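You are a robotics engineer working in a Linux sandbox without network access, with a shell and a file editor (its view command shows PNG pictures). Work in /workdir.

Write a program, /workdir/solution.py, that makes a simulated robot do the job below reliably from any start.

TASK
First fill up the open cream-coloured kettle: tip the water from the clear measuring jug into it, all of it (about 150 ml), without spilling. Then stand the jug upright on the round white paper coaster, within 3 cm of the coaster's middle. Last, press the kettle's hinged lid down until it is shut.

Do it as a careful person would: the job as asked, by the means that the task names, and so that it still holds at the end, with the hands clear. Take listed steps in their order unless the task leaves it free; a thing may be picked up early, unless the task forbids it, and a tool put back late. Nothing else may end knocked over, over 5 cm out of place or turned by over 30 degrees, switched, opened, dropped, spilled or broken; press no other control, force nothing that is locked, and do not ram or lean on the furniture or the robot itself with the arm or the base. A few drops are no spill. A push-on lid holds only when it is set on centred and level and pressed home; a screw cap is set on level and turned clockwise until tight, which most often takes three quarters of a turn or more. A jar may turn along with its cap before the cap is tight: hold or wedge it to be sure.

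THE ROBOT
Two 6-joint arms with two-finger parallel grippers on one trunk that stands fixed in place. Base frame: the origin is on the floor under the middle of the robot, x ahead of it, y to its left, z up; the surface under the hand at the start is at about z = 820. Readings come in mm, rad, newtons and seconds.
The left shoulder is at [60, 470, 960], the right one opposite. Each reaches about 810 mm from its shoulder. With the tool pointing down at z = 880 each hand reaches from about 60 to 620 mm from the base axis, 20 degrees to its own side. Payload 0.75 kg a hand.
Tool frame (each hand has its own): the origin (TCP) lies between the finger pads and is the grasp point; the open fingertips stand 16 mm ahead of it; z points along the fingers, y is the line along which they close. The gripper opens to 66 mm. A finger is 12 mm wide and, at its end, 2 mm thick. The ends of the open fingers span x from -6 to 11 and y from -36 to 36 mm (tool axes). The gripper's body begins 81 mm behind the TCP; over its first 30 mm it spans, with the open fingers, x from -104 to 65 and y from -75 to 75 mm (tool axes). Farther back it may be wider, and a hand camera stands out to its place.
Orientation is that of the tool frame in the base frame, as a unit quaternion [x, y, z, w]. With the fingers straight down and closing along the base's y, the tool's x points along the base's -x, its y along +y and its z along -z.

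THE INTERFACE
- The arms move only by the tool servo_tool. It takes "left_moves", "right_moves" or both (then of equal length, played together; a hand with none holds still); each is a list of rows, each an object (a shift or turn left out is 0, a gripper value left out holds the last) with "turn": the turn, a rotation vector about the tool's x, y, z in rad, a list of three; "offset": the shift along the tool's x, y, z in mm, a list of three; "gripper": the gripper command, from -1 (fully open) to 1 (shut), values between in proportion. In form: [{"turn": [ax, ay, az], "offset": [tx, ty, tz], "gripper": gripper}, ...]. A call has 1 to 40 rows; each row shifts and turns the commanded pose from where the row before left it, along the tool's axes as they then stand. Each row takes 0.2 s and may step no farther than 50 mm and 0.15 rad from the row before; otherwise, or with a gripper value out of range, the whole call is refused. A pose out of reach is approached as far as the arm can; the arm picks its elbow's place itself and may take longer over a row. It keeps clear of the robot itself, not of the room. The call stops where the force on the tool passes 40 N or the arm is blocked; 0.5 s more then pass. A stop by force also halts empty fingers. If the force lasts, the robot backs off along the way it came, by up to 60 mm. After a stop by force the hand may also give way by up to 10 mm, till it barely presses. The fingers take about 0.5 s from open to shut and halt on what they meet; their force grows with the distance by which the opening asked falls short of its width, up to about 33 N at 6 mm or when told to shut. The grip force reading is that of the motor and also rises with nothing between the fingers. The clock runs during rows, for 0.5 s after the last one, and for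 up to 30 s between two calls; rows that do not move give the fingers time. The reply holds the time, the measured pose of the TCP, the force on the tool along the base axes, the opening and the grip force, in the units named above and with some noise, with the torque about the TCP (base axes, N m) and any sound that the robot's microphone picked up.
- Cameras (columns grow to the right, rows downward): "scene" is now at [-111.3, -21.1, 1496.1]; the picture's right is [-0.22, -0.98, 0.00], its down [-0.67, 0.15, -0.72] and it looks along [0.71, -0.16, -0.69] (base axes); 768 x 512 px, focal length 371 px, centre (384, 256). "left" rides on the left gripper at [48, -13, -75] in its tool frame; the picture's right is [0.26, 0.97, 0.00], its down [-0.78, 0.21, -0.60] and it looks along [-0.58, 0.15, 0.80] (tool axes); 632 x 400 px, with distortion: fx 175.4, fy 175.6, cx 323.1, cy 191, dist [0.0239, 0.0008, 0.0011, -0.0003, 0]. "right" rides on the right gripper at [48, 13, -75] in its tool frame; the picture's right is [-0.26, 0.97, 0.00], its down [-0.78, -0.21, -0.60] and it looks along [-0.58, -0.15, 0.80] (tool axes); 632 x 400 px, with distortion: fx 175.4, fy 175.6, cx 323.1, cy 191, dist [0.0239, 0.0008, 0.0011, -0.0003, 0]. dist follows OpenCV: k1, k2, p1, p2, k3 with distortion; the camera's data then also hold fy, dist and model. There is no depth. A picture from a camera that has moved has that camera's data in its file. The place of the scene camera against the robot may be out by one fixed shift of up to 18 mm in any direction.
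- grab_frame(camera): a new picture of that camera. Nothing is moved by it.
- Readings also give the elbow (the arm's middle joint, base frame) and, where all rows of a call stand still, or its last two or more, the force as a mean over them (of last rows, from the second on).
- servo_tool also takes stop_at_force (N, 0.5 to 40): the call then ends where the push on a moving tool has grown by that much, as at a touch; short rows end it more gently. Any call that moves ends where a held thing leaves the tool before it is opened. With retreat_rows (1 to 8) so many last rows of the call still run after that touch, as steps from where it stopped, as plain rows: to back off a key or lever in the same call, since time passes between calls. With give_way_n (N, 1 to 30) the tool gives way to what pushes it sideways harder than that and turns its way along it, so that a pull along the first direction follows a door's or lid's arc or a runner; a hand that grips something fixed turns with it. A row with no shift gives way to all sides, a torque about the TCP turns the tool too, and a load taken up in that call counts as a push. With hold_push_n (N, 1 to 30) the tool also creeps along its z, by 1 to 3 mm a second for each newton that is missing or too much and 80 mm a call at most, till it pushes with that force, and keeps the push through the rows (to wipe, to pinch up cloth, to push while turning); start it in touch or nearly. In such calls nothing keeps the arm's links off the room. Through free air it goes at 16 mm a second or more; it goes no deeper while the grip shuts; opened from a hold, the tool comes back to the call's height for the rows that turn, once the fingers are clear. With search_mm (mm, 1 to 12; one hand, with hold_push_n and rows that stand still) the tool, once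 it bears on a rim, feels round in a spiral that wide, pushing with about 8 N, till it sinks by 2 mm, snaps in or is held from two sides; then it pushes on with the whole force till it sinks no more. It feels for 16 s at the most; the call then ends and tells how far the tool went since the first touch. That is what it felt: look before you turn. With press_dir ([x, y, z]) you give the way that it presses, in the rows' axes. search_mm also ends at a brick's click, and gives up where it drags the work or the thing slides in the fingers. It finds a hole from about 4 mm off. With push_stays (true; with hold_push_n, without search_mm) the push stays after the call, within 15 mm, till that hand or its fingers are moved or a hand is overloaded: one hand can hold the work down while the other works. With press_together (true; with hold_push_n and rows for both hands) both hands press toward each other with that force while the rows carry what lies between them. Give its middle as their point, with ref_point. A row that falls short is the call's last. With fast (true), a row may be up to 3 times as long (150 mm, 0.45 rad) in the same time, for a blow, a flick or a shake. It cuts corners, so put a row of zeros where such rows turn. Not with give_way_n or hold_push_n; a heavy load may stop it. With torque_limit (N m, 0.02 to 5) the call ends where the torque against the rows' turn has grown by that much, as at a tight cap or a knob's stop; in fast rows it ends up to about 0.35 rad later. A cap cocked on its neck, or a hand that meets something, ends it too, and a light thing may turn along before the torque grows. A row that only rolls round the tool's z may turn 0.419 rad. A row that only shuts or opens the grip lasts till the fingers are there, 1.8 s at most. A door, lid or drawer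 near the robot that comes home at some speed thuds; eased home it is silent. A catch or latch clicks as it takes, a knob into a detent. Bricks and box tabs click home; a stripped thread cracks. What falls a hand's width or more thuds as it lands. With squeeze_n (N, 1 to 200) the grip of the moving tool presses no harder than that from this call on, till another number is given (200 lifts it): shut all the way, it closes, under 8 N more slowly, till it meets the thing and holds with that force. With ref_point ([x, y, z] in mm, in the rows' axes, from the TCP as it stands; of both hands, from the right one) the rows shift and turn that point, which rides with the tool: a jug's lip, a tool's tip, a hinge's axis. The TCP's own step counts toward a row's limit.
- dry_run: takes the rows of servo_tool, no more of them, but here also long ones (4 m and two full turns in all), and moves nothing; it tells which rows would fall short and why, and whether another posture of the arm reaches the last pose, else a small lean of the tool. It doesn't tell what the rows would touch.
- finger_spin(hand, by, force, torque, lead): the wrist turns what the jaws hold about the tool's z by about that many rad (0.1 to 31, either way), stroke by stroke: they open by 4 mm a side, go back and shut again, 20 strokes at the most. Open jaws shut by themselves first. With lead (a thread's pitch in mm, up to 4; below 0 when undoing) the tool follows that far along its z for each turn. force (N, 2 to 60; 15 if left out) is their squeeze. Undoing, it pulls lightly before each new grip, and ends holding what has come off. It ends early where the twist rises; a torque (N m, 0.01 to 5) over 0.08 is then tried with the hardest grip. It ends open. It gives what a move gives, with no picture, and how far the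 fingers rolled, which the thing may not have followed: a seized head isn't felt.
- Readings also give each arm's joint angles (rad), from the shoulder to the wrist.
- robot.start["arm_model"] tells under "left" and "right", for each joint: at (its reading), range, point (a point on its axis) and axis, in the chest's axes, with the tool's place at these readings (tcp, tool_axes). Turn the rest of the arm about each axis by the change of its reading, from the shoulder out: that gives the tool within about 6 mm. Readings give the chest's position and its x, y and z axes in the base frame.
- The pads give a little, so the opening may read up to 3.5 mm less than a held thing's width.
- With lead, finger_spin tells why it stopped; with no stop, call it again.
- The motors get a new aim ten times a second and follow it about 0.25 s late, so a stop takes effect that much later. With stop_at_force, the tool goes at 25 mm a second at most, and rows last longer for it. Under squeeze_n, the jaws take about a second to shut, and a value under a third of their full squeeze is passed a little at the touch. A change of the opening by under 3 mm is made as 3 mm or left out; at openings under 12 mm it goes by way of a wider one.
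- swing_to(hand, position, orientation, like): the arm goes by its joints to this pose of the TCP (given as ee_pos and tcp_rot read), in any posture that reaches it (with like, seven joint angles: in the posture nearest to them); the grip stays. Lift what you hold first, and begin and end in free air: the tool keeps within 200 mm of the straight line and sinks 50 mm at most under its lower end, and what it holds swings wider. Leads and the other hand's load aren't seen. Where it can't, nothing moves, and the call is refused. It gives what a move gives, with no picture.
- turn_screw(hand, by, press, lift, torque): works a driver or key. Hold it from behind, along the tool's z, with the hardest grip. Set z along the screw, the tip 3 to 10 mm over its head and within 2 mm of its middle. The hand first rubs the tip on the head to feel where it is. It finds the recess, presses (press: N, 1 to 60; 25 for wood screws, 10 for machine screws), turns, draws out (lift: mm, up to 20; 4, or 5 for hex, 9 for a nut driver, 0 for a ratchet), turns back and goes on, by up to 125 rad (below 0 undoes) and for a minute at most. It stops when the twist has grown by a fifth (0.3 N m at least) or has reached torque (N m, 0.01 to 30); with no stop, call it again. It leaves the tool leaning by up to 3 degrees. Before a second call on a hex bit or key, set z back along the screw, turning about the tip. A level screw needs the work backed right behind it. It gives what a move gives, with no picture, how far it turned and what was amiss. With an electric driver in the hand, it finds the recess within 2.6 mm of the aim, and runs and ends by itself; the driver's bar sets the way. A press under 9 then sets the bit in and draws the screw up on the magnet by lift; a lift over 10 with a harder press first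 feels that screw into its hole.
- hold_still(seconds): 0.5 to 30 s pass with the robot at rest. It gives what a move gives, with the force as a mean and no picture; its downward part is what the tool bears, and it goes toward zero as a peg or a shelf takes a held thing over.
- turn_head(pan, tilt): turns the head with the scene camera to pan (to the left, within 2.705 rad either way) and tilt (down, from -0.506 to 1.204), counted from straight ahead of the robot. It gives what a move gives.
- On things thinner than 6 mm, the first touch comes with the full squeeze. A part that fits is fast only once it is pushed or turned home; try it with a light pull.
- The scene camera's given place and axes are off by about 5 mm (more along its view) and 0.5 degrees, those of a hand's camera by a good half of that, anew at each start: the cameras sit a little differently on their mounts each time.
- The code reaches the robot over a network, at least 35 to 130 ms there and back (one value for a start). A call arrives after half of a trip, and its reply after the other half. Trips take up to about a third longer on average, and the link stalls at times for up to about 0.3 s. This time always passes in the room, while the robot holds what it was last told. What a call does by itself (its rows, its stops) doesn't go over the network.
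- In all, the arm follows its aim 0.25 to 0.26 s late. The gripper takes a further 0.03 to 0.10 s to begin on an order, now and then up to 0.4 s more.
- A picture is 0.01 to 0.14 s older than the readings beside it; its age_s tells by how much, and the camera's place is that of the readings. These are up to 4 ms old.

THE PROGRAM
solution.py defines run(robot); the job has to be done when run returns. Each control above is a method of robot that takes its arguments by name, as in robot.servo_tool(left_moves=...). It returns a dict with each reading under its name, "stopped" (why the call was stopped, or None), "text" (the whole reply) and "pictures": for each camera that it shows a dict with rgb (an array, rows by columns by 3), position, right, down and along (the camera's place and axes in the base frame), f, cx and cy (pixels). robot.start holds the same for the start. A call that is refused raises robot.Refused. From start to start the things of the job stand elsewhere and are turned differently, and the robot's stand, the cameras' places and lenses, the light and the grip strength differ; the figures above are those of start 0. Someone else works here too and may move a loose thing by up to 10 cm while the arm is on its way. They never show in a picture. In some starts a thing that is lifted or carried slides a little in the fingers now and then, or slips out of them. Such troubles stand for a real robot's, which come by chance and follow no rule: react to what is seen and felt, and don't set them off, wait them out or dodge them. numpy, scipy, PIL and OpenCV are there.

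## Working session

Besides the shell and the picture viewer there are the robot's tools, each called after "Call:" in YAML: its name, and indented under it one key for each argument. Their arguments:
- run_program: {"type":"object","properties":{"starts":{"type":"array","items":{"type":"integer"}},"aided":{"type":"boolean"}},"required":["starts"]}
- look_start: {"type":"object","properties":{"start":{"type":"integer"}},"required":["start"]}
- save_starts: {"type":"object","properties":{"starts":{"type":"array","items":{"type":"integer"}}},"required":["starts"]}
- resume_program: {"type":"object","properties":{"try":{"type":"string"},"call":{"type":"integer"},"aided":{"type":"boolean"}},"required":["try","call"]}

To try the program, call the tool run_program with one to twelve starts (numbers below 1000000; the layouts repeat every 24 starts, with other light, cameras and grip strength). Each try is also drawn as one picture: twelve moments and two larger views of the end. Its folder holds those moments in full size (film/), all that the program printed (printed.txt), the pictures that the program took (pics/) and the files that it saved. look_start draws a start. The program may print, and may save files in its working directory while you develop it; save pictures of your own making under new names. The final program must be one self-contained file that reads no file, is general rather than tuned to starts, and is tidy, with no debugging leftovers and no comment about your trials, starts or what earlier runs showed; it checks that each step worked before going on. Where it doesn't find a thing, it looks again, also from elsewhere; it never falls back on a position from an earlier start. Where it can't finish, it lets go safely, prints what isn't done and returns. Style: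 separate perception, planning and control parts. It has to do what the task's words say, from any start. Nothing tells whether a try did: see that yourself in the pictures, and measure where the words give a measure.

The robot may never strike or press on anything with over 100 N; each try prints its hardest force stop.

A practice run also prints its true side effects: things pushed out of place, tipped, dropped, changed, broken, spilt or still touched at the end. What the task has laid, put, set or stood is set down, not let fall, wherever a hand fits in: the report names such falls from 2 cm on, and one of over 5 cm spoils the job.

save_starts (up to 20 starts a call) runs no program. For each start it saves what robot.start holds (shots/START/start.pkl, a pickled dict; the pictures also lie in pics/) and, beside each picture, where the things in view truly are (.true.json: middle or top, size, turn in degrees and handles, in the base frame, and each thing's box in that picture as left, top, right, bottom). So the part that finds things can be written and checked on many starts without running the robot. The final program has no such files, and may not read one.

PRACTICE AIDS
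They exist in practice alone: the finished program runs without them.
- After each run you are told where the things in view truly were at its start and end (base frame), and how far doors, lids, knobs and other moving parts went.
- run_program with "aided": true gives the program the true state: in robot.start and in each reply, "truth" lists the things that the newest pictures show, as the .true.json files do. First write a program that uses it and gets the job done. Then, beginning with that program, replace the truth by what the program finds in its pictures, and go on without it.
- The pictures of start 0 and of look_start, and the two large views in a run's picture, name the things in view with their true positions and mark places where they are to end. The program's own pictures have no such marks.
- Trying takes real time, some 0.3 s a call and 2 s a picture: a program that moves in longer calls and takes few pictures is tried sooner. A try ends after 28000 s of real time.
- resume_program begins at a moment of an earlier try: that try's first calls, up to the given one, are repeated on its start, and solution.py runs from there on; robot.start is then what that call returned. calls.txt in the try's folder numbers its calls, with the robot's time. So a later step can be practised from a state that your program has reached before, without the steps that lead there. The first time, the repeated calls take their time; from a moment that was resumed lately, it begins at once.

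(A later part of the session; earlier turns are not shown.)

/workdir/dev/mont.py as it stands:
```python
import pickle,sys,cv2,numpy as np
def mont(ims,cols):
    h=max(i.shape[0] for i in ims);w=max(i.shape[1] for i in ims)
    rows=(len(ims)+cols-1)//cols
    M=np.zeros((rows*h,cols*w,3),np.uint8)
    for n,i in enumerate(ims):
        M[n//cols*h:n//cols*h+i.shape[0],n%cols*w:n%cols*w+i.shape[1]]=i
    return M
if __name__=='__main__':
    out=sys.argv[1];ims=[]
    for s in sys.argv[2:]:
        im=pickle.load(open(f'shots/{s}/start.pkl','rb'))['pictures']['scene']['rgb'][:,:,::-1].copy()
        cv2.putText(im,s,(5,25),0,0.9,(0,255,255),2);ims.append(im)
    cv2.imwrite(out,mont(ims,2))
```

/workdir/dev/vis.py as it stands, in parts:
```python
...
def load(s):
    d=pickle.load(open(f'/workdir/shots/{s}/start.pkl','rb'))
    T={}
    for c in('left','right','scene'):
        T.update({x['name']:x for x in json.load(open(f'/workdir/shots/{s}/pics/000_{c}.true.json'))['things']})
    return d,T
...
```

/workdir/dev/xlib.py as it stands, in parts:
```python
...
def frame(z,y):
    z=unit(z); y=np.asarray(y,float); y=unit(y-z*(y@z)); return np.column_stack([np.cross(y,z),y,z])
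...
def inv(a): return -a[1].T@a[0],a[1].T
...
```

View /workdir/dev/m1.png

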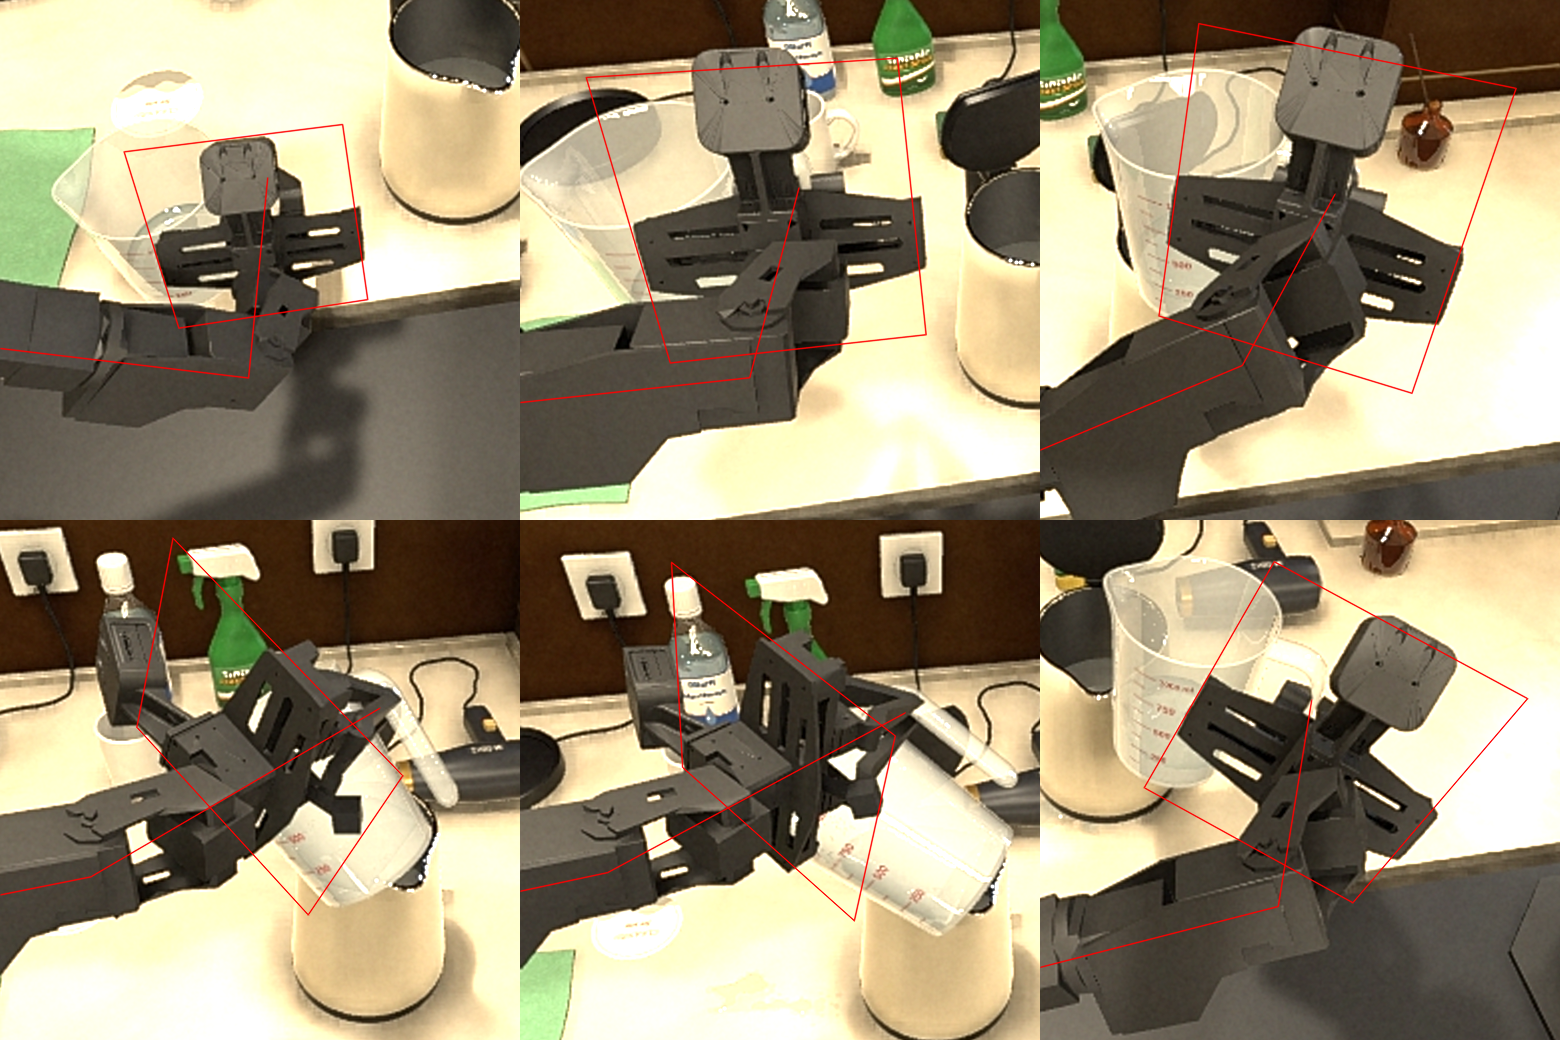

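```bash
mkdir -p /workdir/src; cd /workdir/src; cat > a_geom.py <<'E'
"""Fill the kettle from the measuring jug, stand the jug on the coaster, shut the kettle's lid.

Lengths are in mm and angles in rad; poses are 4 x 4 matrices in the base frame.
The parts are: shapes of the things, perception, planning, control, and the job itself.
"""
import itertools
from collections import namedtuple

import cv2
import numpy as np
from scipy.spatial.transform import Rotation

# ======================================================================================
# Poses
# ======================================================================================

DEG = np.pi / 180
UP = np.array([0.0, 0.0, 1.0])


def shift(v):
    """Pose(s) that shift by v."""
    v = np.asarray(v, float)
    pose = np.tile(np.eye(4), v.shape[:-1] + (1, 1))
    pose[..., :3, 3] = v
    return pose


def turn(axis, angle):
    """Pose(s) that turn about the axis 0, 1 or 2."""
    angle = np.asarray(angle, float)
    pose = np.tile(np.eye(4), angle.shape + (1, 1))
    i, j = (axis + 1) % 3, (axis + 2) % 3
    pose[..., i, i] = pose[..., j, j] = np.cos(angle)
    pose[..., j, i] = np.sin(angle)
    pose[..., i, j] = -np.sin(angle)
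    return pose


def twist(v):
    """Pose(s) from a shift and a rotation vector, six numbers each."""
    v = np.asarray(v, float)
    pose = shift(v[..., :3])
    pose[..., :3, :3] = Rotation.from_rotvec(v[..., 3:].reshape(-1, 3)).as_matrix().reshape(v.shape[:-1] + (3, 3))
    return pose


def untwist(pose):
    rotvec = Rotation.from_matrix(pose[..., :3, :3].reshape(-1, 3, 3)).as_rotvec()
    return np.concatenate([place(pose), rotvec.reshape(pose.shape[:-2] + (3,))], -1)


def place(pose):
    return pose[..., :3, 3]


def heading(pose):
    return np.arctan2(pose[..., 1, 0], pose[..., 0, 0])


def lean(pose):
    return np.arccos(np.clip(pose[..., 2, 2], -1, 1))


def inverse(pose):
    return np.linalg.inv(pose)


def apply(pose, points):
    """Points (n x 3) under pose(s)."""
    return points @ np.swapaxes(pose[..., :3, :3], -1, -2) + pose[..., None, :3, 3]


def vec(x, y, z):
    return np.stack(np.broadcast_arrays(x, y, z), -1).astype(float)


def toward(azimuth):
    return vec(np.cos(azimuth), np.sin(azimuth), 0)


def norm(v):
    return np.sqrt((v * v).sum(-1))


def wrap(angle):
    return (angle + np.pi) % (2 * np.pi) - np.pi


def standing(x, y, yaw, z):
    return shift(vec(x, y, z)) @ turn(2, yaw)


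def pointing(azimuth, dip, roll=0.0):
    """Tool turned to point along an azimuth, dipped below the level, its camera underneath at roll 0."""
    return turn(2, azimuth) @ turn(1, np.pi / 2 + dip) @ turn(2, roll)


def blend(a, b, count):
    """Poses on the straight way from a (left out) to b; a and b may be stacks of poses."""
    share = np.arange(1, count + 1)[:, None] / count
    spin = untwist(inverse(a) @ b)[..., None, :] * share * [0, 0, 0, 1, 1, 1]
    poses = a[..., None, :, :] @ twist(spin)
    poses[..., :3, 3] = place(a)[..., None, :] + share * (place(b) - place(a))[..., None, :]
    return poses
E
cat > b_shapes.py <<'E'


# ======================================================================================
# Shapes of the things
# ======================================================================================

COUNTER = 820.0

# Jug: origin in the middle of its foot, x toward the spout.
JUG_HEIGHT, JUG_FOOT, JUG_TOP = 145.0, 50.0, 60.0
JUG_LIP = np.array([75.0, 0.0, JUG_HEIGHT])
HANDLE_X, HANDLE_HALF_WIDTH, HANDLE_HALF_THICK = -93.0, 10.0, 4.5

# Kettle: origin in the middle of its foot, x toward the hinge and the handle.
KETTLE_HEIGHT, KETTLE_FOOT, KETTLE_TOP, KETTLE_MOUTH = 196.0, 78.0, 60.0, 56.0
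HINGE = np.array([61.5, 0.0, 199.0])
LID_OPEN, LID_LENGTH, LID_RADIUS = 82 * DEG, 108.0, 60.0

COASTER_RADIUS = 48.0


def jug_wall(angle, z):
    """Points on the jug's outer wall, with its drawn-out spout."""
    spout = np.clip(1 - np.abs(wrap(angle)) / 0.7, 0, 1) ** 1.5 * np.clip((z - 95) / (JUG_HEIGHT - 95), 0, 1)
    radius = JUG_FOOT + (JUG_TOP - JUG_FOOT) * z / JUG_HEIGHT + (JUG_LIP[0] - JUG_TOP) * spout
    return vec(radius * np.cos(angle), radius * np.sin(angle), z)


def lid_frame(opening):
    """The lid in the kettle's frame: origin on the hinge, x toward its free edge, z out of its top."""
    return shift(HINGE) @ turn(1, opening) @ turn(2, np.pi)


def from_segment(points, a, b):
    a, b = np.asarray(a, float), np.asarray(b, float)
    along = np.clip((points - a) @ (b - a) / ((b - a) @ (b - a)), 0, 1)
    return norm(points - a - along[..., None] * (b - a))


def from_prism(across, along):
    """Distance from a solid, given the signed distances from its side and from its ends."""
    return np.hypot(np.maximum(across, 0), np.maximum(along, 0)) + np.minimum(np.maximum(across, along), 0)


def from_cone(points, foot, top, height):
    z = points[..., 2]
    radius = foot + (top - foot) * np.clip(z / height, 0, 1)
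    return from_prism(np.hypot(points[..., 0], points[..., 1]) - radius, z - height)


def from_lid(points, opening=LID_OPEN):
    p = apply(inverse(lid_frame(opening)), points)
    outline = np.maximum(np.hypot(p[..., 0] - HINGE[0], p[..., 1]) - LID_RADIUS, p[..., 0] - LID_LENGTH)
    return np.minimum(from_prism(outline, np.abs(p[..., 2] - 2) - 7), norm(p - [HINGE[0], 0, 18]) - 13)


def from_kettle_body(points):
    return np.minimum.reduce([
        from_cone(points, KETTLE_FOOT, KETTLE_TOP, KETTLE_HEIGHT),
        from_segment(points, (-55, 0, 186), (-72, 0, 188)) - 10,
        from_segment(points, (60, 0, 180), (118, 0, 176)) - 15,
        from_segment(points, (126, 0, 170), (126, 0, 55)) - 16,
        from_segment(points, (40, -68, 22), (60, -104, 22)) - 16])


def from_jug(points):
    return np.minimum.reduce([
        from_cone(points, JUG_FOOT, JUG_TOP, JUG_HEIGHT),
        from_segment(points, (50, 0, 120), (66, 0, 138)) - 10,
        from_segment(points, (-60, 0, 130), (HANDLE_X, 0, 128)) - 10,
        from_segment(points, (HANDLE_X, 0, 128), (HANDLE_X, 0, 35)) - 10])
E
cat > ../dev/kin.py <<'E'

SHOULDER = {"left": np.array([60.0, 470.0, 960.0]), "right": np.array([60.0, -470.0, 960.0])}
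UPPER_ARM, FOREARM, HAND, ELBOW_CRANK = 305.8, 300.0, 200.0, 0.196
JOINT_LOW = np.array([-3.05, -1.81, 0.03, -3.05, -1.83, -3.05])
JOINT_HIGH = np.array([3.05, 1.22, 3.10, 3.05, 2.19, 3.05])
WRIST_TO_TOOL = shift([HAND, 0, 0]) @ turn(1, np.pi / 2)


def tool_pose(hand, q):
    """Forward kinematics; q is waist, shoulder, elbow, forearm roll, wrist pitch, tool roll."""
    waist, shoulder, elbow, roll, pitch, spin = np.moveaxis(q, -1, 0)
    return (shift(SHOULDER[hand]) @ turn(2, waist) @ turn(1, shoulder + ELBOW_CRANK - np.pi / 2)
            @ shift([UPPER_ARM, 0, 0]) @ turn(1, elbow - ELBOW_CRANK) @ shift([FOREARM, 0, 0])
            @ turn(0, roll) @ turn(1, pitch) @ turn(0, spin) @ WRIST_TO_TOOL)


def posture(hand, tool):
    """Inverse kinematics, elbow up: joint angles, the elbow's place and the wrist's distance from the shoulder."""
    wrist = tool @ inverse(WRIST_TO_TOOL)
    v = place(wrist) - SHOULDER[hand]
    span = norm(v)
    bend = np.arccos(np.clip((span ** 2 - UPPER_ARM ** 2 - FOREARM ** 2) / (2 * UPPER_ARM * FOREARM), -1, 1))
    waist = np.arctan2(v[..., 1], v[..., 0])
    slope = (np.arctan2(np.hypot(v[..., 0], v[..., 1]), v[..., 2])
             - np.arctan2(FOREARM * np.sin(bend), UPPER_ARM + FOREARM * np.cos(bend)))
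    m = turn(1, np.pi / 2 - slope - bend) @ turn(2, -waist) @ wrist
    q = np.stack([waist, slope - ELBOW_CRANK, bend + ELBOW_CRANK, np.arctan2(m[..., 1, 0], -m[..., 2, 0]),
                  np.arccos(np.clip(m[..., 0, 0], -1, 1)), np.arctan2(m[..., 0, 1], m[..., 0, 2])], -1)
    elbow = SHOULDER[hand] + UPPER_ARM * (np.sin(slope)[..., None] * toward(waist) + np.cos(slope)[..., None] * UP)
    return q, elbow, span


def joint_room(hand, tool):
    """How freely the arm holds these poses: 1 is easy, below 0 impossible."""
    q, _, span = posture(hand, tool)
    to_limit = np.minimum(q - JOINT_LOW, JOINT_HIGH - q).min(-1)
    return np.minimum.reduce([(598 - span) / 22, (to_limit - 0.05) / 0.2, (q[..., 4] - 0.2) / 0.25])


# Balls (x, y, z, radius) that cover the hand, in the tool frame, and points that cover the jug.
FINGER_BALLS = np.array([(0, y, z, r) for s in (-1, 1) for y, z, r in ((s * 19, 10, 7), (s * 24, -15, 12), (s * 30, -45, 20))], float)
BODY_BALLS = np.array([(x, y, -93, 17) for x in (-17, 17) for y in (-60, -30, 0, 30, 60)]
                      + [(-80, 0, -108, 30), (-48, 0, -115, 20), (50, 13, -85, 17), (50, -13, -85, 17),
                         (0, 0, -130, 38), (0, 0, -165, 38), (0, 0, -200, 42)], float)
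JUG_POINTS = np.concatenate([jug_wall(np.arange(n) * 2 * np.pi / n, np.full(n, z))
                             for z, n in ((0, 10), (45, 10), (90, 10), (120, 12), (JUG_HEIGHT, 20))])


def arm_balls(hand, tool, fingers=True):
    """Middles and radii of balls that cover hand and arm."""
    _, elbow, _ = posture(hand, tool)
    balls = np.concatenate([BODY_BALLS, FINGER_BALLS]) if fingers else BODY_BALLS
    wrist = place(tool) - HAND * tool[..., :3, 2]
    share = np.array([0.15, 0.3, 0.45, 0.6, 0.8, 1.0])[:, None]
    forearm = wrist[..., None, :] + share * (elbow - wrist)[..., None, :]
    return np.concatenate([apply(tool, balls[:, :3]), forearm], -2), np.r_[balls[:, 3], np.full(len(share), 42.0)]
E
cat > ../dev/feas.py <<'E'
import sys;sys.path.insert(0,'/workdir/dev')
exec(open('/workdir/src/a_geom.py').read()+open('/workdir/src/b_shapes.py').read()+open('/workdir/dev/kin.py').read())
import vis
def layout(s):
    T={}
    for k in (s,s+24):
        if k<40: T.update(vis.load(k)[1])
    j,k=T['measuring jug'],T['kettle']
    J=standing(j['centre'][0],j['centre'][1]+11.5,np.pi/2,820);K=standing(*k['centre'][:2],k['yaw']*DEG,820)@shift([-31.5,0,0])
    c=T.get('right coaster',{}).get('top',[600,250,820])
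    return J,K,np.array(c),T
def kdist(K,P):
    p=apply(inverse(K),P);return np.minimum(from_kettle_body(p),from_lid(p))
def grip(side,dip,flip,z=102): return shift([HANDLE_X,0,z])@pointing(-side*np.pi/2,dip,flip*np.pi)@shift([0,0,4])
def armroom(h,tool,K):
    B,r=arm_balls(h,tool);c=np.minimum((kdist(K,B)-r).min(-1),(B[...,2]-r-830).min(-1))
    return np.minimum(joint_room(h,tool),(c-3)/22)
if __name__=='__main__':
  for s in range(24):
    J,K,c,T=layout(s);print('L',s,'psi',round(heading(K)/DEG),'coaster-mug',norm(np.array(T['mug']['centre'][:2])-c[:2]).round() if 'mug' in T else '')
    phi=np.arange(-180,180,10)*DEG;tilt=np.array([50,62,75,90,103])*DEG
    # best lip offset and height for every direction
    best=[]
    for ph in phi:
        a,b,hh=[x.ravel() for x in np.meshgrid(np.arange(-40,1,5.),np.arange(-20,21,10.),[30,40,55,70])]
        lip=apply(K,vec(a,b,196+hh))
        P=shift(lip[:,None]+UP*np.array([22,12,3,0,0])[:,None])@turn(2,ph)@turn(1,tilt)@shift(-JUG_LIP)
        cl=kdist(K,apply(P,JUG_POINTS)).min((-1,-2))
        d=toward(ph-heading(K));carry=300*np.sqrt(2*(hh+10)/9810)
        st=KETTLE_MOUTH-8-np.maximum(np.hypot(a,b),np.hypot(a+carry*d[0],b+carry*d[1]))
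        m=np.minimum(cl,st);i=m.argmax();best.append((m[i],P[i],hh[i]))
    M=np.array([b[0] for b in best]);P=np.array([b[1] for b in best])
    if s==0: print([(round(wrap(p-heading(K))/DEG),round(b[0]),int(b[2])) for p,b in zip(phi,best)])
    for h in('left','right'):
        for side in(1,-1):
            res=[]
            for dip in (0,10,20,35):
                for flip in(0,1):
                    g=grip(side,dip*DEG,flip)
                    pick=max(armroom(h,J@shift([HANDLE_X,0,0])@turn(2,b*DEG)@shift([-HANDLE_X,0,0])@g@shift(vec(0,0,[0,-60])),K).min() for b in (0,))
                    room=armroom(h,P@g,K).min(-1)
                    sc=np.where(room>0.3,M,-99);i=sc.argmax()
                    res.append((round(sc[i]+2*min(pick,1)),round(sc[i]),round(float(pick),1),dip,flip,round(phi[i]/DEG),round(float(room[i]),1)))
            res=sorted(res)[::-1]
            if res[0][1]>-50: print('    ',h,side,[r[1:] for r in res[:3]])
E
cd ../dev; time python3 feas.py
```

```text
L 0 psi 11 coaster-mug 230.0
[(169, -2, 40), (179, -2, 55), (-171, -4, 40), (-161, -4, 70), (-151, 0, 70), (-141, 0, 70), (-131, -1, 70), (-121, 1, 70), (-111, 6, 70), (-101, 11, 70), (-91, 16, 70), (-81, 16, 70), (-71, 18, 70), (-61, 19, 70), (-51, 21, 70), (-41, 23, 70), (-31, 26, 70), (-21, 30, 55), (-11, 32, 40), (-1, 31, 40), (9, 32, 40), (19, 30, 55), (29, 27, 70), (39, 23, 70), (49, 21, 70), (59, 19, 70), (69, 18, 70), (79, 16, 70), (89, 16, 70), (99, 12, 70), (109, 7, 70), (119, 2, 70), (129, 0, 70), (139, 0, 70), (149, 0, 70), (159, -3, 70)]
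     right 1 [(23, 1.2, 10, 0, 50, 0.5), (23, 0.8, 0, 0, 50, 1.2), (21, 1.4, 20, 0, 60, 0.9)]
     right -1 [(32, -7.0, 35, 0, 0, 1.4), (32, -7.7, 20, 0, 0, 2.3), (32, -8.0, 10, 0, 0, 3.0)]
L 1 psi 104 coaster-mug 207.0
     right 1 [(31, 0.9, 20, 0, 100, 0.7), (31, 0.7, 35, 0, 110, 1.2), (30, 0.9, 10, 0, 90, 1.1)]
     right -1 [(16, -8.3, 0, 0, 20, 0.5), (15, -8.1, 10, 0, 10, 0.9), (10, -7.7, 20, 0, 0, 1.1)]
L 2 psi 19 coaster-mug 269.0
     left 1 [(32, 3.4, 35, 0, 30, 1.4), (32, 2.4, 20, 0, 10, 1.2), (30, 1.7, 10, 0, 0, 1.3)]
     left -1 [(0, -0.9, 20, 0, -130, 0.9), (0, -1.3, 10, 0, -130, 1.1), (-2, -0.0, 35, 0, -160, 1.3)]
     right 1 [(23, 0.6, 0, 0, 60, 0.6), (21, 1.3, 20, 0, 70, 0.5), (21, 1.0, 10, 0, 70, 1.2)]
     right -1 [(32, -4.8, 35, 0, 10, 1.3), (32, -5.3, 20, 0, 30, 1.1), (32, -5.6, 10, 0, 30, 1.9)]
L 3 psi -72 coaster-mug 237.0
     left 1 [(22, 1.0, 0, 0, -30, 0.5), (21, 1.4, 10, 0, -20, 0.9), (19, 1.4, 20, 0, -10, 1.1)]
     left -1 [(30, -2.7, 0, 0, -90, 1.2), (27, -2.5, 10, 0, -100, 0.7), (24, -2.1, 20, 0, -110, 1.1)]
     right 1 [(8, 0.9, 20, 1, -180, 0.9), (8, -0.1, 10, 1, -180, 1.0), (8, -1.0, 0, 1, -180, 0.6)]
     right -1 [(32, -6.9, 35, 1, -80, 0.7), (32, -6.9, 35, 0, -80, 0.7), (32, -7.5, 20, 1, -60, 0.3)]
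L 4 psi 44 coaster-mug 262.0
     right 1 [(31, 1.0, 0, 0, 50, 0.6), (30, 2.0, 20, 0, 60, 0.5), (30, 1.7, 10, 0, 60, 1.2)]
     right -1 [(30, -6.7, 10, 0, 30, 0.9), (30, -6.9, 0, 0, 30, 1.4), (28, -6.4, 20, 0, 20, 0.9)]
L 5 psi -64 coaster-mug 216.0
     left 1 [(20, 0.8, 0, 0, -10, 0.3), (18, 0.8, 10, 0, 0, 0.5), (17, 0.8, 20, 0, 10, 0.7)]
     left -1 [(20, -6.6, 0, 0, -120, 0.8), (18, -6.5, 10, 0, -130, 0.9), (17, -6.1, 20, 0, -140, 1.1)]
     right 1 [(14, 0.3, 35, 1, -160, 0.5), (9, 0.8, 20, 1, -170, 1.3), (9, -0.1, 10, 1, -170, 0.9)]
     right -1 [(31, -6.1, 20, 1, -70, 0.7), (30, -5.3, 35, 0, -50, 0.4), (31, -6.4, 10, 1, -70, 1.6)]
L 6 psi -47 coaster-mug 175.0
     left 1 [(30, 0.3, 0, 0, -30, 1.0), (27, 0.3, 10, 0, -20, 0.6), (25, 0.4, 20, 0, -10, 0.9)]
     left -1 [(22, -5.7, 0, 0, -90, 0.3), (21, -5.5, 10, 0, -100, 0.7), (17, -4.2, 35, 0, -120, 0.5)]
     right 1 [(2, -0.4, 0, 0, 70, 1.2), (1, 0.1, 20, 1, -170, 1.4), (1, 0.1, 20, 0, 80, 0.4)]
     right -1 [(31, -9.8, 35, 0, -40, 0.7), (31, -10.6, 20, 1, -60, 0.5), (31, -10.9, 10, 1, -60, 1.2)]
L 7 psi 3 coaster-mug 197.0
     right 1 [(21, 1.7, 10, 0, 50, 0.4), (21, 1.0, 0, 0, 50, 1.5), (20, 2.4, 20, 0, 60, 0.6)]
     right -1 [(31, -2.0, 35, 0, -10, 1.5), (31, -2.8, 20, 0, 10, 1.0), (31, -3.2, 10, 0, 10, 2.1)]
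L 8 psi -105 coaster-mug 274.0
     left 1 [(9, 1.0, 0, 0, 0, 0.4), (3, 1.7, 10, 0, 10, 0.6), (1, 2.4, 20, 0, 20, 0.7)]
     left -1 [(31, -3.7, 0, 0, -110, 0.4), (30, -3.5, 10, 0, -120, 0.5), (26, -3.2, 20, 1, -140, 0.8)]
     right 1 [(14, -0.1, 10, 1, 160, 1.0), (14, -1.0, 0, 1, 160, 1.3), (9, 2.3, 35, 0, 150, 0.6)]
     right -1 [(30, -5.0, 35, 1, -90, 0.4), (30, -5.0, 35, 0, -90, 0.4), (30, -5.6, 20, 1, -90, 0.7)]
L 9 psi -50 coaster-mug 235.0
     left 1 [(30, 1.0, 0, 0, -30, 0.5), (26, 1.3, 10, 0, -20, 0.3), (23, 1.3, 20, 0, -10, 0.9)]
     left -1 [(21, -5.3, 0, 0, -100, 0.5), (19, -5.1, 10, 0, -110, 0.7), (18, -4.8, 20, 0, -120, 0.9)]
     right 1 [(12, 0.5, 35, 1, -150, 0.6), (7, 0.8, 20, 1, -160, 1.4), (7, -0.1, 10, 1, -160, 0.9)]
     right -1 [(32, -8.7, 35, 0, -40, 0.6), (32, -9.4, 20, 1, -60, 0.6), (32, -9.8, 10, 1, -60, 1.4)]
L 10 psi 0 coaster-mug 192.0
     right 1 [(21, 1.0, 0, 0, 50, 1.1), (19, 1.7, 10, 0, 60, 1.3), (18, 1.9, 20, 0, 70, 1.5)]
     right -1 [(32, -7.0, 35, 0, -10, 1.4), (32, -7.7, 20, 0, -10, 2.3), (32, -8.1, 10, 0, -10, 2.9)]
L 11 psi -5 coaster-mug 224.0
     left 1 [(31, 1.7, 10, 0, 0, 0.5), (31, 1.0, 0, 0, -10, 0.7), (30, 2.1, 20, 0, 10, 0.8)]
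     left -1 [(0, -3.8, 10, 0, -150, 0.3), (-1, -3.8, 10, 1, -160, 0.4), (-99, -2.9, 35, 1, -180, -1.4)]
     right 1 [(16, 2.1, 20, 0, 80, 0.4), (16, 1.7, 10, 0, 80, 0.8), (16, 1.0, 0, 0, 80, 1.1)]
     right -1 [(31, -1.9, 35, 0, 0, 0.8), (31, -3.3, 10, 0, 0, 2.2), (31, -3.4, 20, 0, 0, 1.6)]
L 12 psi -49 coaster-mug 
     right 1 [(16, 0.7, 0, 0, 40, 0.3), (12, 1.0, 10, 0, 50, 0.6), (7, 1.2, 20, 0, 60, 0.8)]
     right -1 [(32, -9.3, 35, 0, -60, 1.1), (32, -10.1, 20, 0, -40, 1.3), (32, -10.4, 10, 0, -40, 0.6)]
L 13 psi 98 coaster-mug 
     right 1 [(32, -1.0, 20, 0, 110, 1.5), (32, -1.1, 10, 0, 110, 0.7), (32, -1.3, 0, 0, 110, 0.5)]
     right -1 [(16, -12.2, 10, 0, 10, 1.2), (16, -12.4, 0, 0, 10, 2.3), (13, -11.9, 20, 0, 0, 1.4)]
L 14 psi -115 coaster-mug 235.0
     left 1 [(9, -0.7, 0, 0, -10, 0.6), (3, -0.6, 10, 0, 0, 0.8), (1, -0.5, 20, 0, 10, 0.9)]
     left -1 [(31, -11.7, 0, 0, -120, 1.0), (30, -11.5, 10, 0, -130, 0.9), (27, -11.2, 20, 0, -140, 0.4)]
     right 1 [(21, -0.8, 35, 1, -160, 0.6), (20, -0.5, 20, 1, -170, 1.4), (20, -0.6, 10, 1, -170, 0.9)]
     right -1 [(31, -10.3, 35, 1, -110, 0.8), (31, -11.2, 20, 1, -110, 0.4), (30, -10.3, 35, 0, -100, 0.4)]
L 15 psi -60 coaster-mug 197.0
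     left 1 [(23, 1.0, 0, 0, -20, 0.5), (21, 1.7, 10, 0, -10, 0.8), (19, 2.4, 20, 0, 0, 1.0)]
     left -1 [(21, -2.0, 0, 0, -110, 1.2), (19, -1.4, 20, 0, -120, 0.4), (19, -1.9, 10, 0, -120, 1.4)]
     right 1 [(12, -0.4, 35, 1, -160, 0.6), (7, -0.1, 20, 1, -170, 1.5), (7, -0.3, 10, 1, -170, 1.1)]
     right -1 [(32, -7.4, 35, 0, -50, 0.3), (32, -8.0, 20, 1, -70, 1.1), (32, -8.3, 10, 1, -70, 1.9)]
L 16 psi 97 coaster-mug 237.0
     left 1 [(18, 1.7, 10, 0, 30, 0.4), (18, -0.1, 10, 1, 30, 0.4), (-99, 3.2, 35, 0, -180, -15.3)]
     right 1 [(31, 1.9, 35, 0, 90, 0.7), (31, 1.6, 20, 0, 90, 1.5), (31, 1.3, 10, 0, 90, 2.1)]
     right -1 [(20, -6.0, 0, 0, 40, 0.3), (18, -5.8, 10, 0, 30, 0.5), (16, -5.0, 35, 0, 10, 0.7)]
L 17 psi -56 coaster-mug 317.0
     left 1 [(26, 1.0, 0, 0, -20, 1.3), (21, 1.6, 20, 0, -10, 0.6), (21, 1.6, 10, 0, -10, 1.7)]
     left -1 [(26, -2.5, 0, 0, -90, 0.4), (21, -2.3, 10, 0, -100, 0.6), (20, -2.0, 20, 0, -110, 0.9)]
     right 1 [(1, 0.9, 20, 1, -180, 1.0), (1, 0.8, 0, 0, 70, 0.8), (0, 1.6, 35, 0, 160, 0.4)]
     right -1 [(31, -6.0, 35, 0, -50, 0.4), (31, -7.0, 10, 1, -60, 1.0), (31, -7.1, 0, 1, -50, 0.9)]
L 18 psi -61 coaster-mug 278.0
     left 1 [(23, -0.8, 0, 0, -20, 1.3), (21, -0.6, 20, 0, -10, 0.6), (21, -0.7, 10, 0, -10, 1.6)]
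     left -1 [(23, -6.9, 0, 0, -100, 0.5), (21, -6.8, 10, 0, -110, 0.9), (18, -5.6, 35, 0, -130, 0.6)]
     right 1 [(12, -0.6, 35, 1, -160, 0.7), (12, -0.6, 20, 1, -160, 0.3), (7, -0.7, 10, 1, -170, 1.4)]
     right -1 [(32, -8.9, 20, 1, -70, 1.3), (32, -9.3, 10, 1, -70, 2.2), (30, -8.2, 35, 1, -80, 0.7)]
L 19 psi 131 coaster-mug 242.0
     right 1 [(32, -1.3, 0, 1, 140, 0.4), (32, -1.5, 20, 0, 120, 0.4), (32, -2.1, 35, 0, 120, 0.6)]
     right -1 [(6, -13.7, 0, 0, 20, 0.5), (0, -12.4, 35, 0, -20, 1.4), (1, -13.6, 10, 0, 10, 0.7)]
L 20 psi -15 coaster-mug 171.0
     left 1 [(31, 1.7, 10, 0, -10, 0.6), (31, 1.0, 0, 0, -20, 0.4), (30, 2.4, 20, 0, 0, 0.7)]
     left -1 [(14, -3.5, 0, 0, -110, 0.8), (9, -3.3, 10, 0, -120, 1.0), (3, -3.0, 20, 0, -130, 1.2)]
     right 1 [(17, -0.0, 0, 0, 60, 0.7), (16, 0.5, 20, 0, 70, 0.5), (16, 0.3, 10, 0, 70, 1.2)]
     right -1 [(31, -8.3, 35, 0, -20, 1.2), (31, -9.0, 20, 0, -20, 1.1), (31, -9.3, 10, 0, -10, 1.5)]
L 21 psi 45 coaster-mug 166.0
     right 1 [(31, 1.2, 10, 0, 50, 0.5), (31, 0.9, 0, 0, 50, 0.9), (30, 1.4, 20, 0, 60, 0.8)]
     right -1 [(30, -11.0, 10, 0, 30, 0.5), (30, -11.1, 0, 0, 30, 0.9), (27, -10.6, 20, 0, 20, 0.7)]
L 22 psi 75 coaster-mug 288.0
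     right 1 [(31, 2.2, 35, 0, 80, 1.0), (31, 1.9, 20, 0, 70, 1.4), (31, 1.6, 10, 0, 70, 2.1)]
     right -1 [(26, -4.8, 0, 0, 40, 0.4), (21, -4.7, 10, 0, 30, 0.8), (20, -4.4, 20, 0, 20, 1.0)]
L 23 psi 109 coaster-mug 191.0
     right 1 [(32, 0.8, 0, 0, 100, 1.2), (32, 0.7, 10, 0, 100, 1.9), (32, 0.5, 20, 0, 100, 1.5)]
     right -1 [(16, -8.8, 20, 0, 20, 0.7), (16, -9.1, 10, 0, 20, 1.4), (16, -9.3, 0, 0, 20, 2.0)]
real	0m16.028s
user	0m14.274s
sys	0m1.799s
```

```bash
cd /workdir/src; cat > d_plan.py <<'E'


# ======================================================================================
# Planning: the arm
# ======================================================================================

HANDS = ("left", "right")
SHOULDER = {"left": np.array([60.0, 470.0, 960.0]), "right": np.array([60.0, -470.0, 960.0])}
UPPER_ARM, FOREARM, HAND, ELBOW_CRANK = 305.8, 300.0, 200.0, 0.196
JOINT_LOW = np.array([-3.05, -1.81, 0.03, -3.05, -1.83, -3.05])
JOINT_HIGH = np.array([3.05, 1.22, 3.10, 3.05, 2.19, 3.05])
WRIST_TO_TOOL = shift([HAND, 0, 0]) @ turn(1, np.pi / 2)

# Balls (x, y, z, radius) that cover the hand, in the tool frame, and points that cover the jug.
FINGER_BALLS = np.array([(0, side * y, z, r) for side in (-1, 1)
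                         for y, z, r in ((19, 10, 7), (24, -15, 12), (30, -45, 20))], float)
BODY_BALLS = np.array([(x, y, -93, 17) for x in (-17, 17) for y in (-60, -30, 0, 30, 60)]
                      + [(-80, 0, -108, 30), (-48, 0, -115, 20), (50, 13, -85, 17), (50, -13, -85, 17),
                         (0, 0, -130, 38), (0, 0, -165, 38), (0, 0, -200, 42)], float)
JUG_POINTS = np.concatenate([jug_wall(np.arange(n) * 2 * np.pi / n, np.full(n, z))
                             for z, n in ((0, 10), (45, 10), (90, 10), (120, 12), (JUG_HEIGHT, 20))])


def other(hand):
    return HANDS[hand == "left"]


def tool_pose(hand, q):
    """Forward kinematics; q is waist, shoulder, elbow, forearm roll, wrist pitch and tool roll."""
    waist, shoulder, elbow, roll, pitch, spin = np.moveaxis(q, -1, 0)
    return (shift(SHOULDER[hand]) @ turn(2, waist) @ turn(1, shoulder + ELBOW_CRANK - np.pi / 2)
            @ shift([UPPER_ARM, 0, 0]) @ turn(1, elbow - ELBOW_CRANK) @ shift([FOREARM, 0, 0])
            @ turn(0, roll) @ turn(1, pitch) @ turn(0, spin) @ WRIST_TO_TOOL)


def posture(hand, tool):
    """Inverse kinematics, elbow up: the joint angles, the elbow's place and the shoulder-to-wrist span."""
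    wrist = tool @ inverse(WRIST_TO_TOOL)
    v = place(wrist) - SHOULDER[hand]
    span = norm(v)
    bend = np.arccos(np.clip((span ** 2 - UPPER_ARM ** 2 - FOREARM ** 2) / (2 * UPPER_ARM * FOREARM), -1, 1))
    waist = np.arctan2(v[..., 1], v[..., 0])
    slope = (np.arctan2(np.hypot(v[..., 0], v[..., 1]), v[..., 2])
             - np.arctan2(FOREARM * np.sin(bend), UPPER_ARM + FOREARM * np.cos(bend)))
    m = turn(1, np.pi / 2 - slope - bend) @ turn(2, -waist) @ wrist
    q = np.stack([waist, slope - ELBOW_CRANK, bend + ELBOW_CRANK, np.arctan2(m[..., 1, 0], -m[..., 2, 0]),
                  np.arccos(np.clip(m[..., 0, 0], -1, 1)), np.arctan2(m[..., 0, 1], m[..., 0, 2])], -1)
    elbow = SHOULDER[hand] + UPPER_ARM * (np.sin(slope)[..., None] * toward(waist) + np.cos(slope)[..., None] * UP)
    return q, elbow, span


def joint_room(hand, tool):
    """Room is a margin on a common scale: 1 and more is easy, below 0 is impossible."""
    q, _, span = posture(hand, tool)
    to_limit = np.minimum(q - JOINT_LOW, JOINT_HIGH - q).min(-1)
    return np.minimum.reduce([(597 - span) / 22, (to_limit - 0.05) / 0.2, (q[..., 4] - 0.2) / 0.25])


def gap_room(gap):
    return (gap - 3) / 22


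def arm_balls(hand, tool):
    """Middles and radii of balls that cover the fingers, the hand and the forearm, in that order."""
    balls = np.concatenate([FINGER_BALLS, BODY_BALLS])
    wrist = place(tool) - HAND * tool[..., :3, 2]
    share = np.array([0.15, 0.3, 0.45, 0.6, 0.8, 1.0])[:, None]
    forearm = wrist[..., None, :] + share * (posture(hand, tool)[1] - wrist)[..., None, :]
    return np.concatenate([apply(tool, balls[:, :3]), forearm], -2), np.r_[balls[:, 3], np.full(len(share), 42.0)]


class Space:
    """What one arm has to keep clear of: kettle, standing jug, counter, trunk and the other arm."""

    def __init__(self, hand, kettle, jug=None, other_tool=None, opening=LID_OPEN):
        self.hand, self.kettle, self.jug, self.opening = hand, kettle, jug, opening
        self.other_arm = None if other_tool is None else arm_balls(other(hand), other_tool)

    def from_things(self, points):
        local = apply(inverse(self.kettle), points)
        gap = from_kettle_body(local)
        if self.opening is not None:
            gap = np.minimum(gap, from_lid(local, self.opening))
        if self.other_arm is not None:
            for middle, radius in zip(self.other_arm[0][1::3], self.other_arm[1][1::3]):
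                gap = np.minimum(gap, norm(points - middle) - radius - 45)
        return gap

    def room(self, tool, held=None, gripping=None):
        """Room at tool poses; held is the tool's pose in the jug it carries, gripping the jug it is taking."""
        balls, radii = arm_balls(self.hand, tool)
        trunk = np.hypot(balls[..., 0] + 120, balls[..., 1]) - 90
        gap = np.minimum.reduce([self.from_things(balls), balls[..., 2] - COUNTER - 8, trunk]) - radii
        if gripping is not None:
            n = len(FINGER_BALLS)
            to_jug = from_jug(apply(inverse(gripping), balls[..., n:, :])) - radii[n:] + 10
            gap[..., n:] = np.minimum(gap[..., n:], to_jug)
        elif self.jug is not None and held is None:
            gap = np.minimum(gap, from_jug(apply(inverse(self.jug), balls)) - radii)
        gap = gap.min(-1)
        if held is not None:
            gap = np.minimum(gap, self.from_things(apply(tool @ inverse(held), JUG_POINTS)).min(-1))
        return np.minimum(joint_room(self.hand, tool), gap_room(gap))

    def best_path(self, paths, held=None):
        """The roomiest and shortest of these paths (paths x poses x 4 x 4), and its least room."""
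        room = self.room(paths, held)
        strides = np.abs(np.diff(posture(self.hand, paths)[0], axis=1))
        room[:, 1:] = np.minimum(room[:, 1:], (0.9 - strides.max(-1)) / 0.3)
        length = norm(np.diff(place(paths), axis=1)).sum(1) + 60 * strides.sum((1, 2))
        best = np.argmin((np.maximum(1.3 - room, 0) ** 2).sum(1) + 30 * np.maximum(-room.min(1), 0) + length / 500)
        return paths[best], room[best, 2:].min()

    def free_path(self, start, end):
        """A way for the empty hand, straight in the joints, by one point between."""
        a, b = posture(self.hand, start)[0], posture(self.hand, end)[0]
        rng = np.random.default_rng(0)
        vias = a + (b - a) * rng.uniform(0.1, 0.9, (160, 6)) + rng.normal(size=(160, 6)) * [0.2, 0.35, 0.3, 0.2, 0.3, 0.1]
        vias[0] = (a + b) / 2
        return self.best_path(tool_pose(self.hand, curve(a, vias, b)))

    def carry_path(self, held, start, end):
        """A way for the held jug between two of its poses; it turns about the vertical and tips toward its spout."""
        rng = np.random.default_rng(0)
        count, pivot = 200, shift(place(held))
        a, b = (np.r_[place(jug @ pivot), *jug_angles(jug)] for jug in (start, end))
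        ends = np.tile(b, (count, 1))
        short = wrap(b[3] - a[3])
        ends[:, 3] = a[3] + np.where((np.arange(count) % 2 == 1) & (abs(short) > 2), short - 2 * np.pi * np.sign(short), short)
        vias = a + (ends - a) * rng.uniform(0, 1, (count, 6))
        vias[:, :3] += rng.normal(size=(count, 3)) * rng.uniform(10, 110, (count, 1))
        vias[:2] = (a + ends[:2]) / 2
        vias[:, 2] = np.maximum(vias[:, 2], min(a[2], b[2]))
        v = curve(a, vias, ends)
        jugs = shift(v[..., :3]) @ turn(2, v[..., 3]) @ turn(1, v[..., 4]) @ turn(0, v[..., 5]) @ inverse(pivot)
        return self.best_path(jugs @ held, held)


def jug_angles(jug):
    """Heading, tip toward the spout and sideways roll; good for any tip."""
    side = jug[:3, 1]
    yaw, roll = np.arctan2(-side[0], side[1]), np.arcsin(side[2])
    rest = turn(2, -yaw) @ jug @ turn(0, -roll)
    tip = np.arctan2(rest[0, 2], rest[0, 0])
    return yaw, tip, np.arctan2(*(turn(1, -tip) @ turn(2, -yaw) @ jug)[[2, 1], 1])


def curve(start, vias, end, count=20):
    """Smooth curves from start to end, each drawn toward one of the vias."""
    t = np.linspace(0, 1, count)[:, None]
    start, vias, end = (np.atleast_2d(v)[:, None, :] for v in (start, vias, end))
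    pull = 3 * t * (1 - t)
    return (1 - t) ** 3 * start + pull * vias + t ** 3 * end


# ======================================================================================
# Planning: grips, pour and hand-overs
# ======================================================================================

Grip = namedtuple("Grip", "pose on_handle cost")       # pose: the tool in the jug's frame
Pour = namedtuple("Pour", "azimuth lip margin")        # lip: its place in the kettle's frame
Move = namedtuple("Move", "hand grip target room")     # take the jug and stand it at target

APPROACH = 65.0
POUR_START, POUR_END = 45 * DEG, 103 * DEG
STREAM_SPEED, STREAM_RADIUS = 300.0, 8.0

HANDLE_GRIPS = [Grip(shift([HANDLE_X, 0, 102]) @ pointing(side * np.pi / 2, dip * DEG, roll) @ shift([0, 0, 3]), True, cost)
                for side in (-1, 1) for roll in (0, np.pi) for dip, cost in ((2, 0.1), (12, 0), (25, 0), (40, 0.15))]
RIM_GRIPS = [Grip(turn(2, at * DEG) @ shift([JUG_TOP - 2, 0, JUG_HEIGHT - 14]) @ turn(1, 4 * DEG)
                  @ pointing(-np.pi / 2, (90 + slant) * DEG, roll), False, 0.5 + abs(slant) / 200)
             for at in (-130, -95, -60, 60, 95, 130) for slant in (-30, 0, 30) for roll in (0, np.pi)]


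def grip_poses(grips):
    return np.array([grip.pose for grip in grips])


def take_room(space, jugs, grips):
    """Room for taking (or leaving) standing jugs with each of the grips: jugs x grips."""
    jugs = jugs[..., None, None, :, :]
    tools = jugs @ grip_poses(grips)[:, None] @ shift(vec(0, 0, [0, -APPROACH / 2, -APPROACH]))
    lifted = shift(25 * UP) @ tools[..., 0, :, :]
    return np.minimum(space.room(tools, gripping=jugs).min(-1), joint_room(space.hand, lifted))


def pour_poses(kettle, azimuth, lip, tips):
    """The jug's poses at these tips; its lip starts higher, so that its belly clears the kettle's rim."""
    rise = np.interp(tips, [45 * DEG, 62 * DEG, 80 * DEG], [30, 12, 0])
    rise = np.maximum(rise - np.maximum(lip[..., None, 2] - KETTLE_HEIGHT - 40, 0), 0)
    lips = apply(kettle, lip[..., None, :] + rise[..., None] * UP)
    return shift(lips) @ turn(2, azimuth) @ turn(1, tips) @ shift(-JUG_LIP)


POUR_TIPS = np.array([POUR_START, 60 * DEG, 75 * DEG, 90 * DEG, POUR_END])


def pour_options(kettle):
    """For each direction, the place for the lip that leaves most margin to the lid and to the mouth's edge."""
    lips = np.array(list(itertools.product(np.arange(-40, 1, 5.0), np.arange(-20, 21, 5.0),
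                                           KETTLE_HEIGHT + np.array([30, 42, 55, 70]))))
    fall = lips[:, 2] - KETTLE_HEIGHT
    options = []
    for relative in np.arange(-100, 101, 10) * DEG:
        points = apply(pour_poses(np.eye(4), relative, lips, POUR_TIPS), JUG_POINTS)
        gap = np.minimum(from_kettle_body(points), from_lid(points)).min((-1, -2))
        landing = lips + STREAM_SPEED * np.sqrt(2 * (fall + 10) / 9810)[:, None] * toward(relative)
        inside = KETTLE_MOUTH - STREAM_RADIUS - np.maximum(norm(lips[:, :2]), norm(landing[:, :2]))
        margin = np.minimum(gap, inside) - 0.03 * fall
        best = margin.argmax()
        options.append(Pour(heading(kettle) + relative, lips[best], margin[best]))
    return options


def best_pours(space, options, grips):
    """For each grip, its best way to pour and how good that is."""
    jugs = np.array([pour_poses(space.kettle, o.azimuth, o.lip, POUR_TIPS) for o in options])
    tools = jugs[None] @ grip_poses(grips)[:, None, None]
    strides = np.abs(np.diff(posture(space.hand, tools)[0], axis=2)).max((-1, -2))
    room = np.minimum(space.room(tools).min(-1), (1.2 - strides) / 0.4)
    worth = joined(room, np.array([(o.margin - 8) / 20 for o in options]))
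    return [options[i] for i in worth.argmax(1)], worth.max(1)


def joined(*rooms):
    """The worth of steps that all have to work: each tight one takes some off, an impossible one spoils it."""
    return 1 - sum(np.maximum(1 - r, 0) ** 2 + 10 * (r < 0) for r in rooms)
E
cat > ../dev/ld.py <<'E'
import sys,glob,time;sys.path.insert(0,'/workdir/dev')
exec(''.join(open(f).read() for f in sorted(glob.glob('/workdir/src/[a-y]_*.py'))))
import vis,pickle,json
def layout(s):
    T={}
    for k in (s%24,s%24+24):
        if k<40: T.update(vis.load(k)[1])
    j,k=T['measuring jug'],T['kettle']
    J=standing(j['centre'][0],j['centre'][1]+11.5,np.pi/2,820);K=standing(*k['centre'][:2],k['yaw']*DEG,820)@shift([-31.5,0,0])
    c=T.get('right coaster',{}).get('top',[600,250,820])
    return J,K,np.array(c),T
E
cat > ../dev/feas.py <<'E'
from ld import *
for s in range(24):
    J,K,c,T=layout(s);t=time.time();opts=pour_options(K);out=[]
    for h in HANDS:
        sp=Space(h,K);tr=take_room(sp,J,HANDLE_GRIPS);po,w=best_pours(sp,opts,HANDLE_GRIPS)
        tot=joined(tr)+w-1-np.array([g.cost for g in HANDLE_GRIPS]);i=tot.argmax()
        out.append(f'{h} g{i} tot {tot[i]:.2f} take {tr[i]:.1f} m {po[i].margin:.0f} | anytake {tr.max():.1f} g{tr.argmax()} rim {take_room(sp,J,RIM_GRIPS).max():.1f}')
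    print(s,out,round(time.time()-t,1))
E
cd ../dev; python3 feas.py
```

```text
0 ['left g0 tot -11.40 take 1.2 m 30 | anytake 1.2 g0 rim 2.8', 'right g1 tot 0.81 take 1.0 m 19 | anytake 1.0 g1 rim -0.4'] 0.6
1 ['left g0 tot -62.89 take 0.4 m 15 | anytake 0.7 g1 rim 2.3', 'right g1 tot 0.99 take 0.9 m 28 | anytake 0.9 g0 rim 1.7'] 0.6
2 ['left g1 tot 1.00 take 1.0 m 28 | anytake 1.0 g1 rim 2.8', 'right g2 tot 0.53 take 0.6 m 17 | anytake 0.7 g7 rim 0.2'] 0.6
3 ['left g0 tot 0.72 take 1.2 m 19 | anytake 1.2 g0 rim 2.8', 'right g6 tot -0.48 take 0.6 m 10 | anytake 0.8 g1 rim -0.9'] 0.6
4 ['left g1 tot 0.49 take 1.0 m 28 | anytake 1.2 g0 rim 2.8', 'right g1 tot 1.00 take 1.0 m 28 | anytake 1.2 g0 rim 1.0'] 0.6
5 ['left g1 tot 0.56 take 0.8 m 16 | anytake 0.8 g1 rim 2.8', 'right g6 tot -0.06 take 0.6 m 10 | anytake 0.8 g1 rim 1.3'] 0.6
6 ['left g1 tot 0.57 take 0.4 m 25 | anytake 0.5 g3 rim 2.8', 'right g1 tot -18.71 take 0.0 m 10 | anytake 0.0 g1 rim -2.9'] 0.6
7 ['left g0 tot -17.96 take 1.2 m 25 | anytake 1.2 g0 rim 2.8', 'right g0 tot 0.72 take 1.2 m 19 | anytake 1.2 g0 rim 2.3'] 0.6
8 ['left g0 tot -0.28 take 1.2 m 10 | anytake 1.2 g0 rim 2.8', 'right g5 tot -0.13 take 0.2 m 14 | anytake 1.2 g0 rim 1.2'] 0.6
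9 ['left g0 tot 0.88 take 1.2 m 25 | anytake 1.2 g0 rim 2.8', 'right g6 tot -0.37 take 0.6 m 10 | anytake 0.6 g1 rim -1.9'] 0.6
10 ['left g0 tot -11.84 take 1.2 m 25 | anytake 1.2 g0 rim 2.8', 'right g1 tot 0.69 take 1.0 m 17 | anytake 1.2 g0 rim 0.3'] 0.6
11 ['left g2 tot 0.41 take 0.6 m 28 | anytake 0.7 g7 rim 2.8', 'right g1 tot 0.39 take 0.7 m 14 | anytake 0.7 g7 rim 1.9'] 0.6
12 ['left g0 tot -30.09 take 1.2 m 15 | anytake 1.2 g0 rim 2.8', 'right g1 tot 0.18 take 1.0 m 10 | anytake 1.0 g1 rim -1.6'] 0.6
13 ['left g0 tot -11.37 take 1.2 m 16 | anytake 1.2 g0 rim 2.8', 'right g1 tot -13.00 take -1.0 m 28 | anytake -1.0 g1 rim -4.0'] 0.6
14 ['left g0 tot -13.04 take -0.7 m 10 | anytake -0.6 g1 rim 2.3', 'right g6 tot -11.79 take -0.6 m 19 | anytake -0.6 g1 rim -2.3'] 0.6
15 ['left g0 tot 0.72 take 1.2 m 19 | anytake 1.2 g0 rim 2.8', 'right g6 tot -12.03 take -0.4 m 10 | anytake -0.3 g1 rim -2.0'] 0.6
16 ['left g0 tot -0.14 take 1.2 m 17 | anytake 1.2 g0 rim 2.8', 'right g1 tot 1.00 take 1.0 m 28 | anytake 1.1 g0 rim 0.6'] 0.6
17 ['left g1 tot 0.81 take 1.0 m 19 | anytake 1.2 g0 rim 2.8', 'right g7 tot -16.08 take 0.7 m 10 | anytake 1.0 g1 rim -0.2'] 0.6
18 ['left g2 tot -11.83 take -0.6 m 17 | anytake -0.5 g3 rim 2.8', 'right g7 tot -12.35 take -0.5 m 10 | anytake -0.5 g3 rim -0.8'] 0.6
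19 ['left g0 tot -11.89 take 0.9 m 10 | anytake 0.9 g0 rim 2.8', 'right g4 tot -14.51 take -1.3 m 28 | anytake -1.3 g0 rim -4.8'] 0.6
20 ['left g1 tot 0.95 take 1.0 m 28 | anytake 1.2 g0 rim 2.8', 'right g1 tot 0.05 take 0.3 m 14 | anytake 0.3 g1 rim -2.0'] 0.6
21 ['left g0 tot -11.88 take 1.2 m 28 | anytake 1.2 g0 rim 2.3', 'right g1 tot 1.00 take 1.0 m 28 | anytake 1.0 g0 rim -1.5'] 0.6
22 ['left g1 tot -10.82 take 0.7 m 19 | anytake 0.7 g7 rim 2.8', 'right g2 tot 0.86 take 0.6 m 30 | anytake 0.7 g7 rim 1.5'] 0.6
23 ['left g0 tot -13.22 take 0.9 m 15 | anytake 0.9 g0 rim 2.8', 'right g1 tot 0.91 take 0.7 m 28 | anytake 0.8 g0 rim -1.0'] 0.6
```

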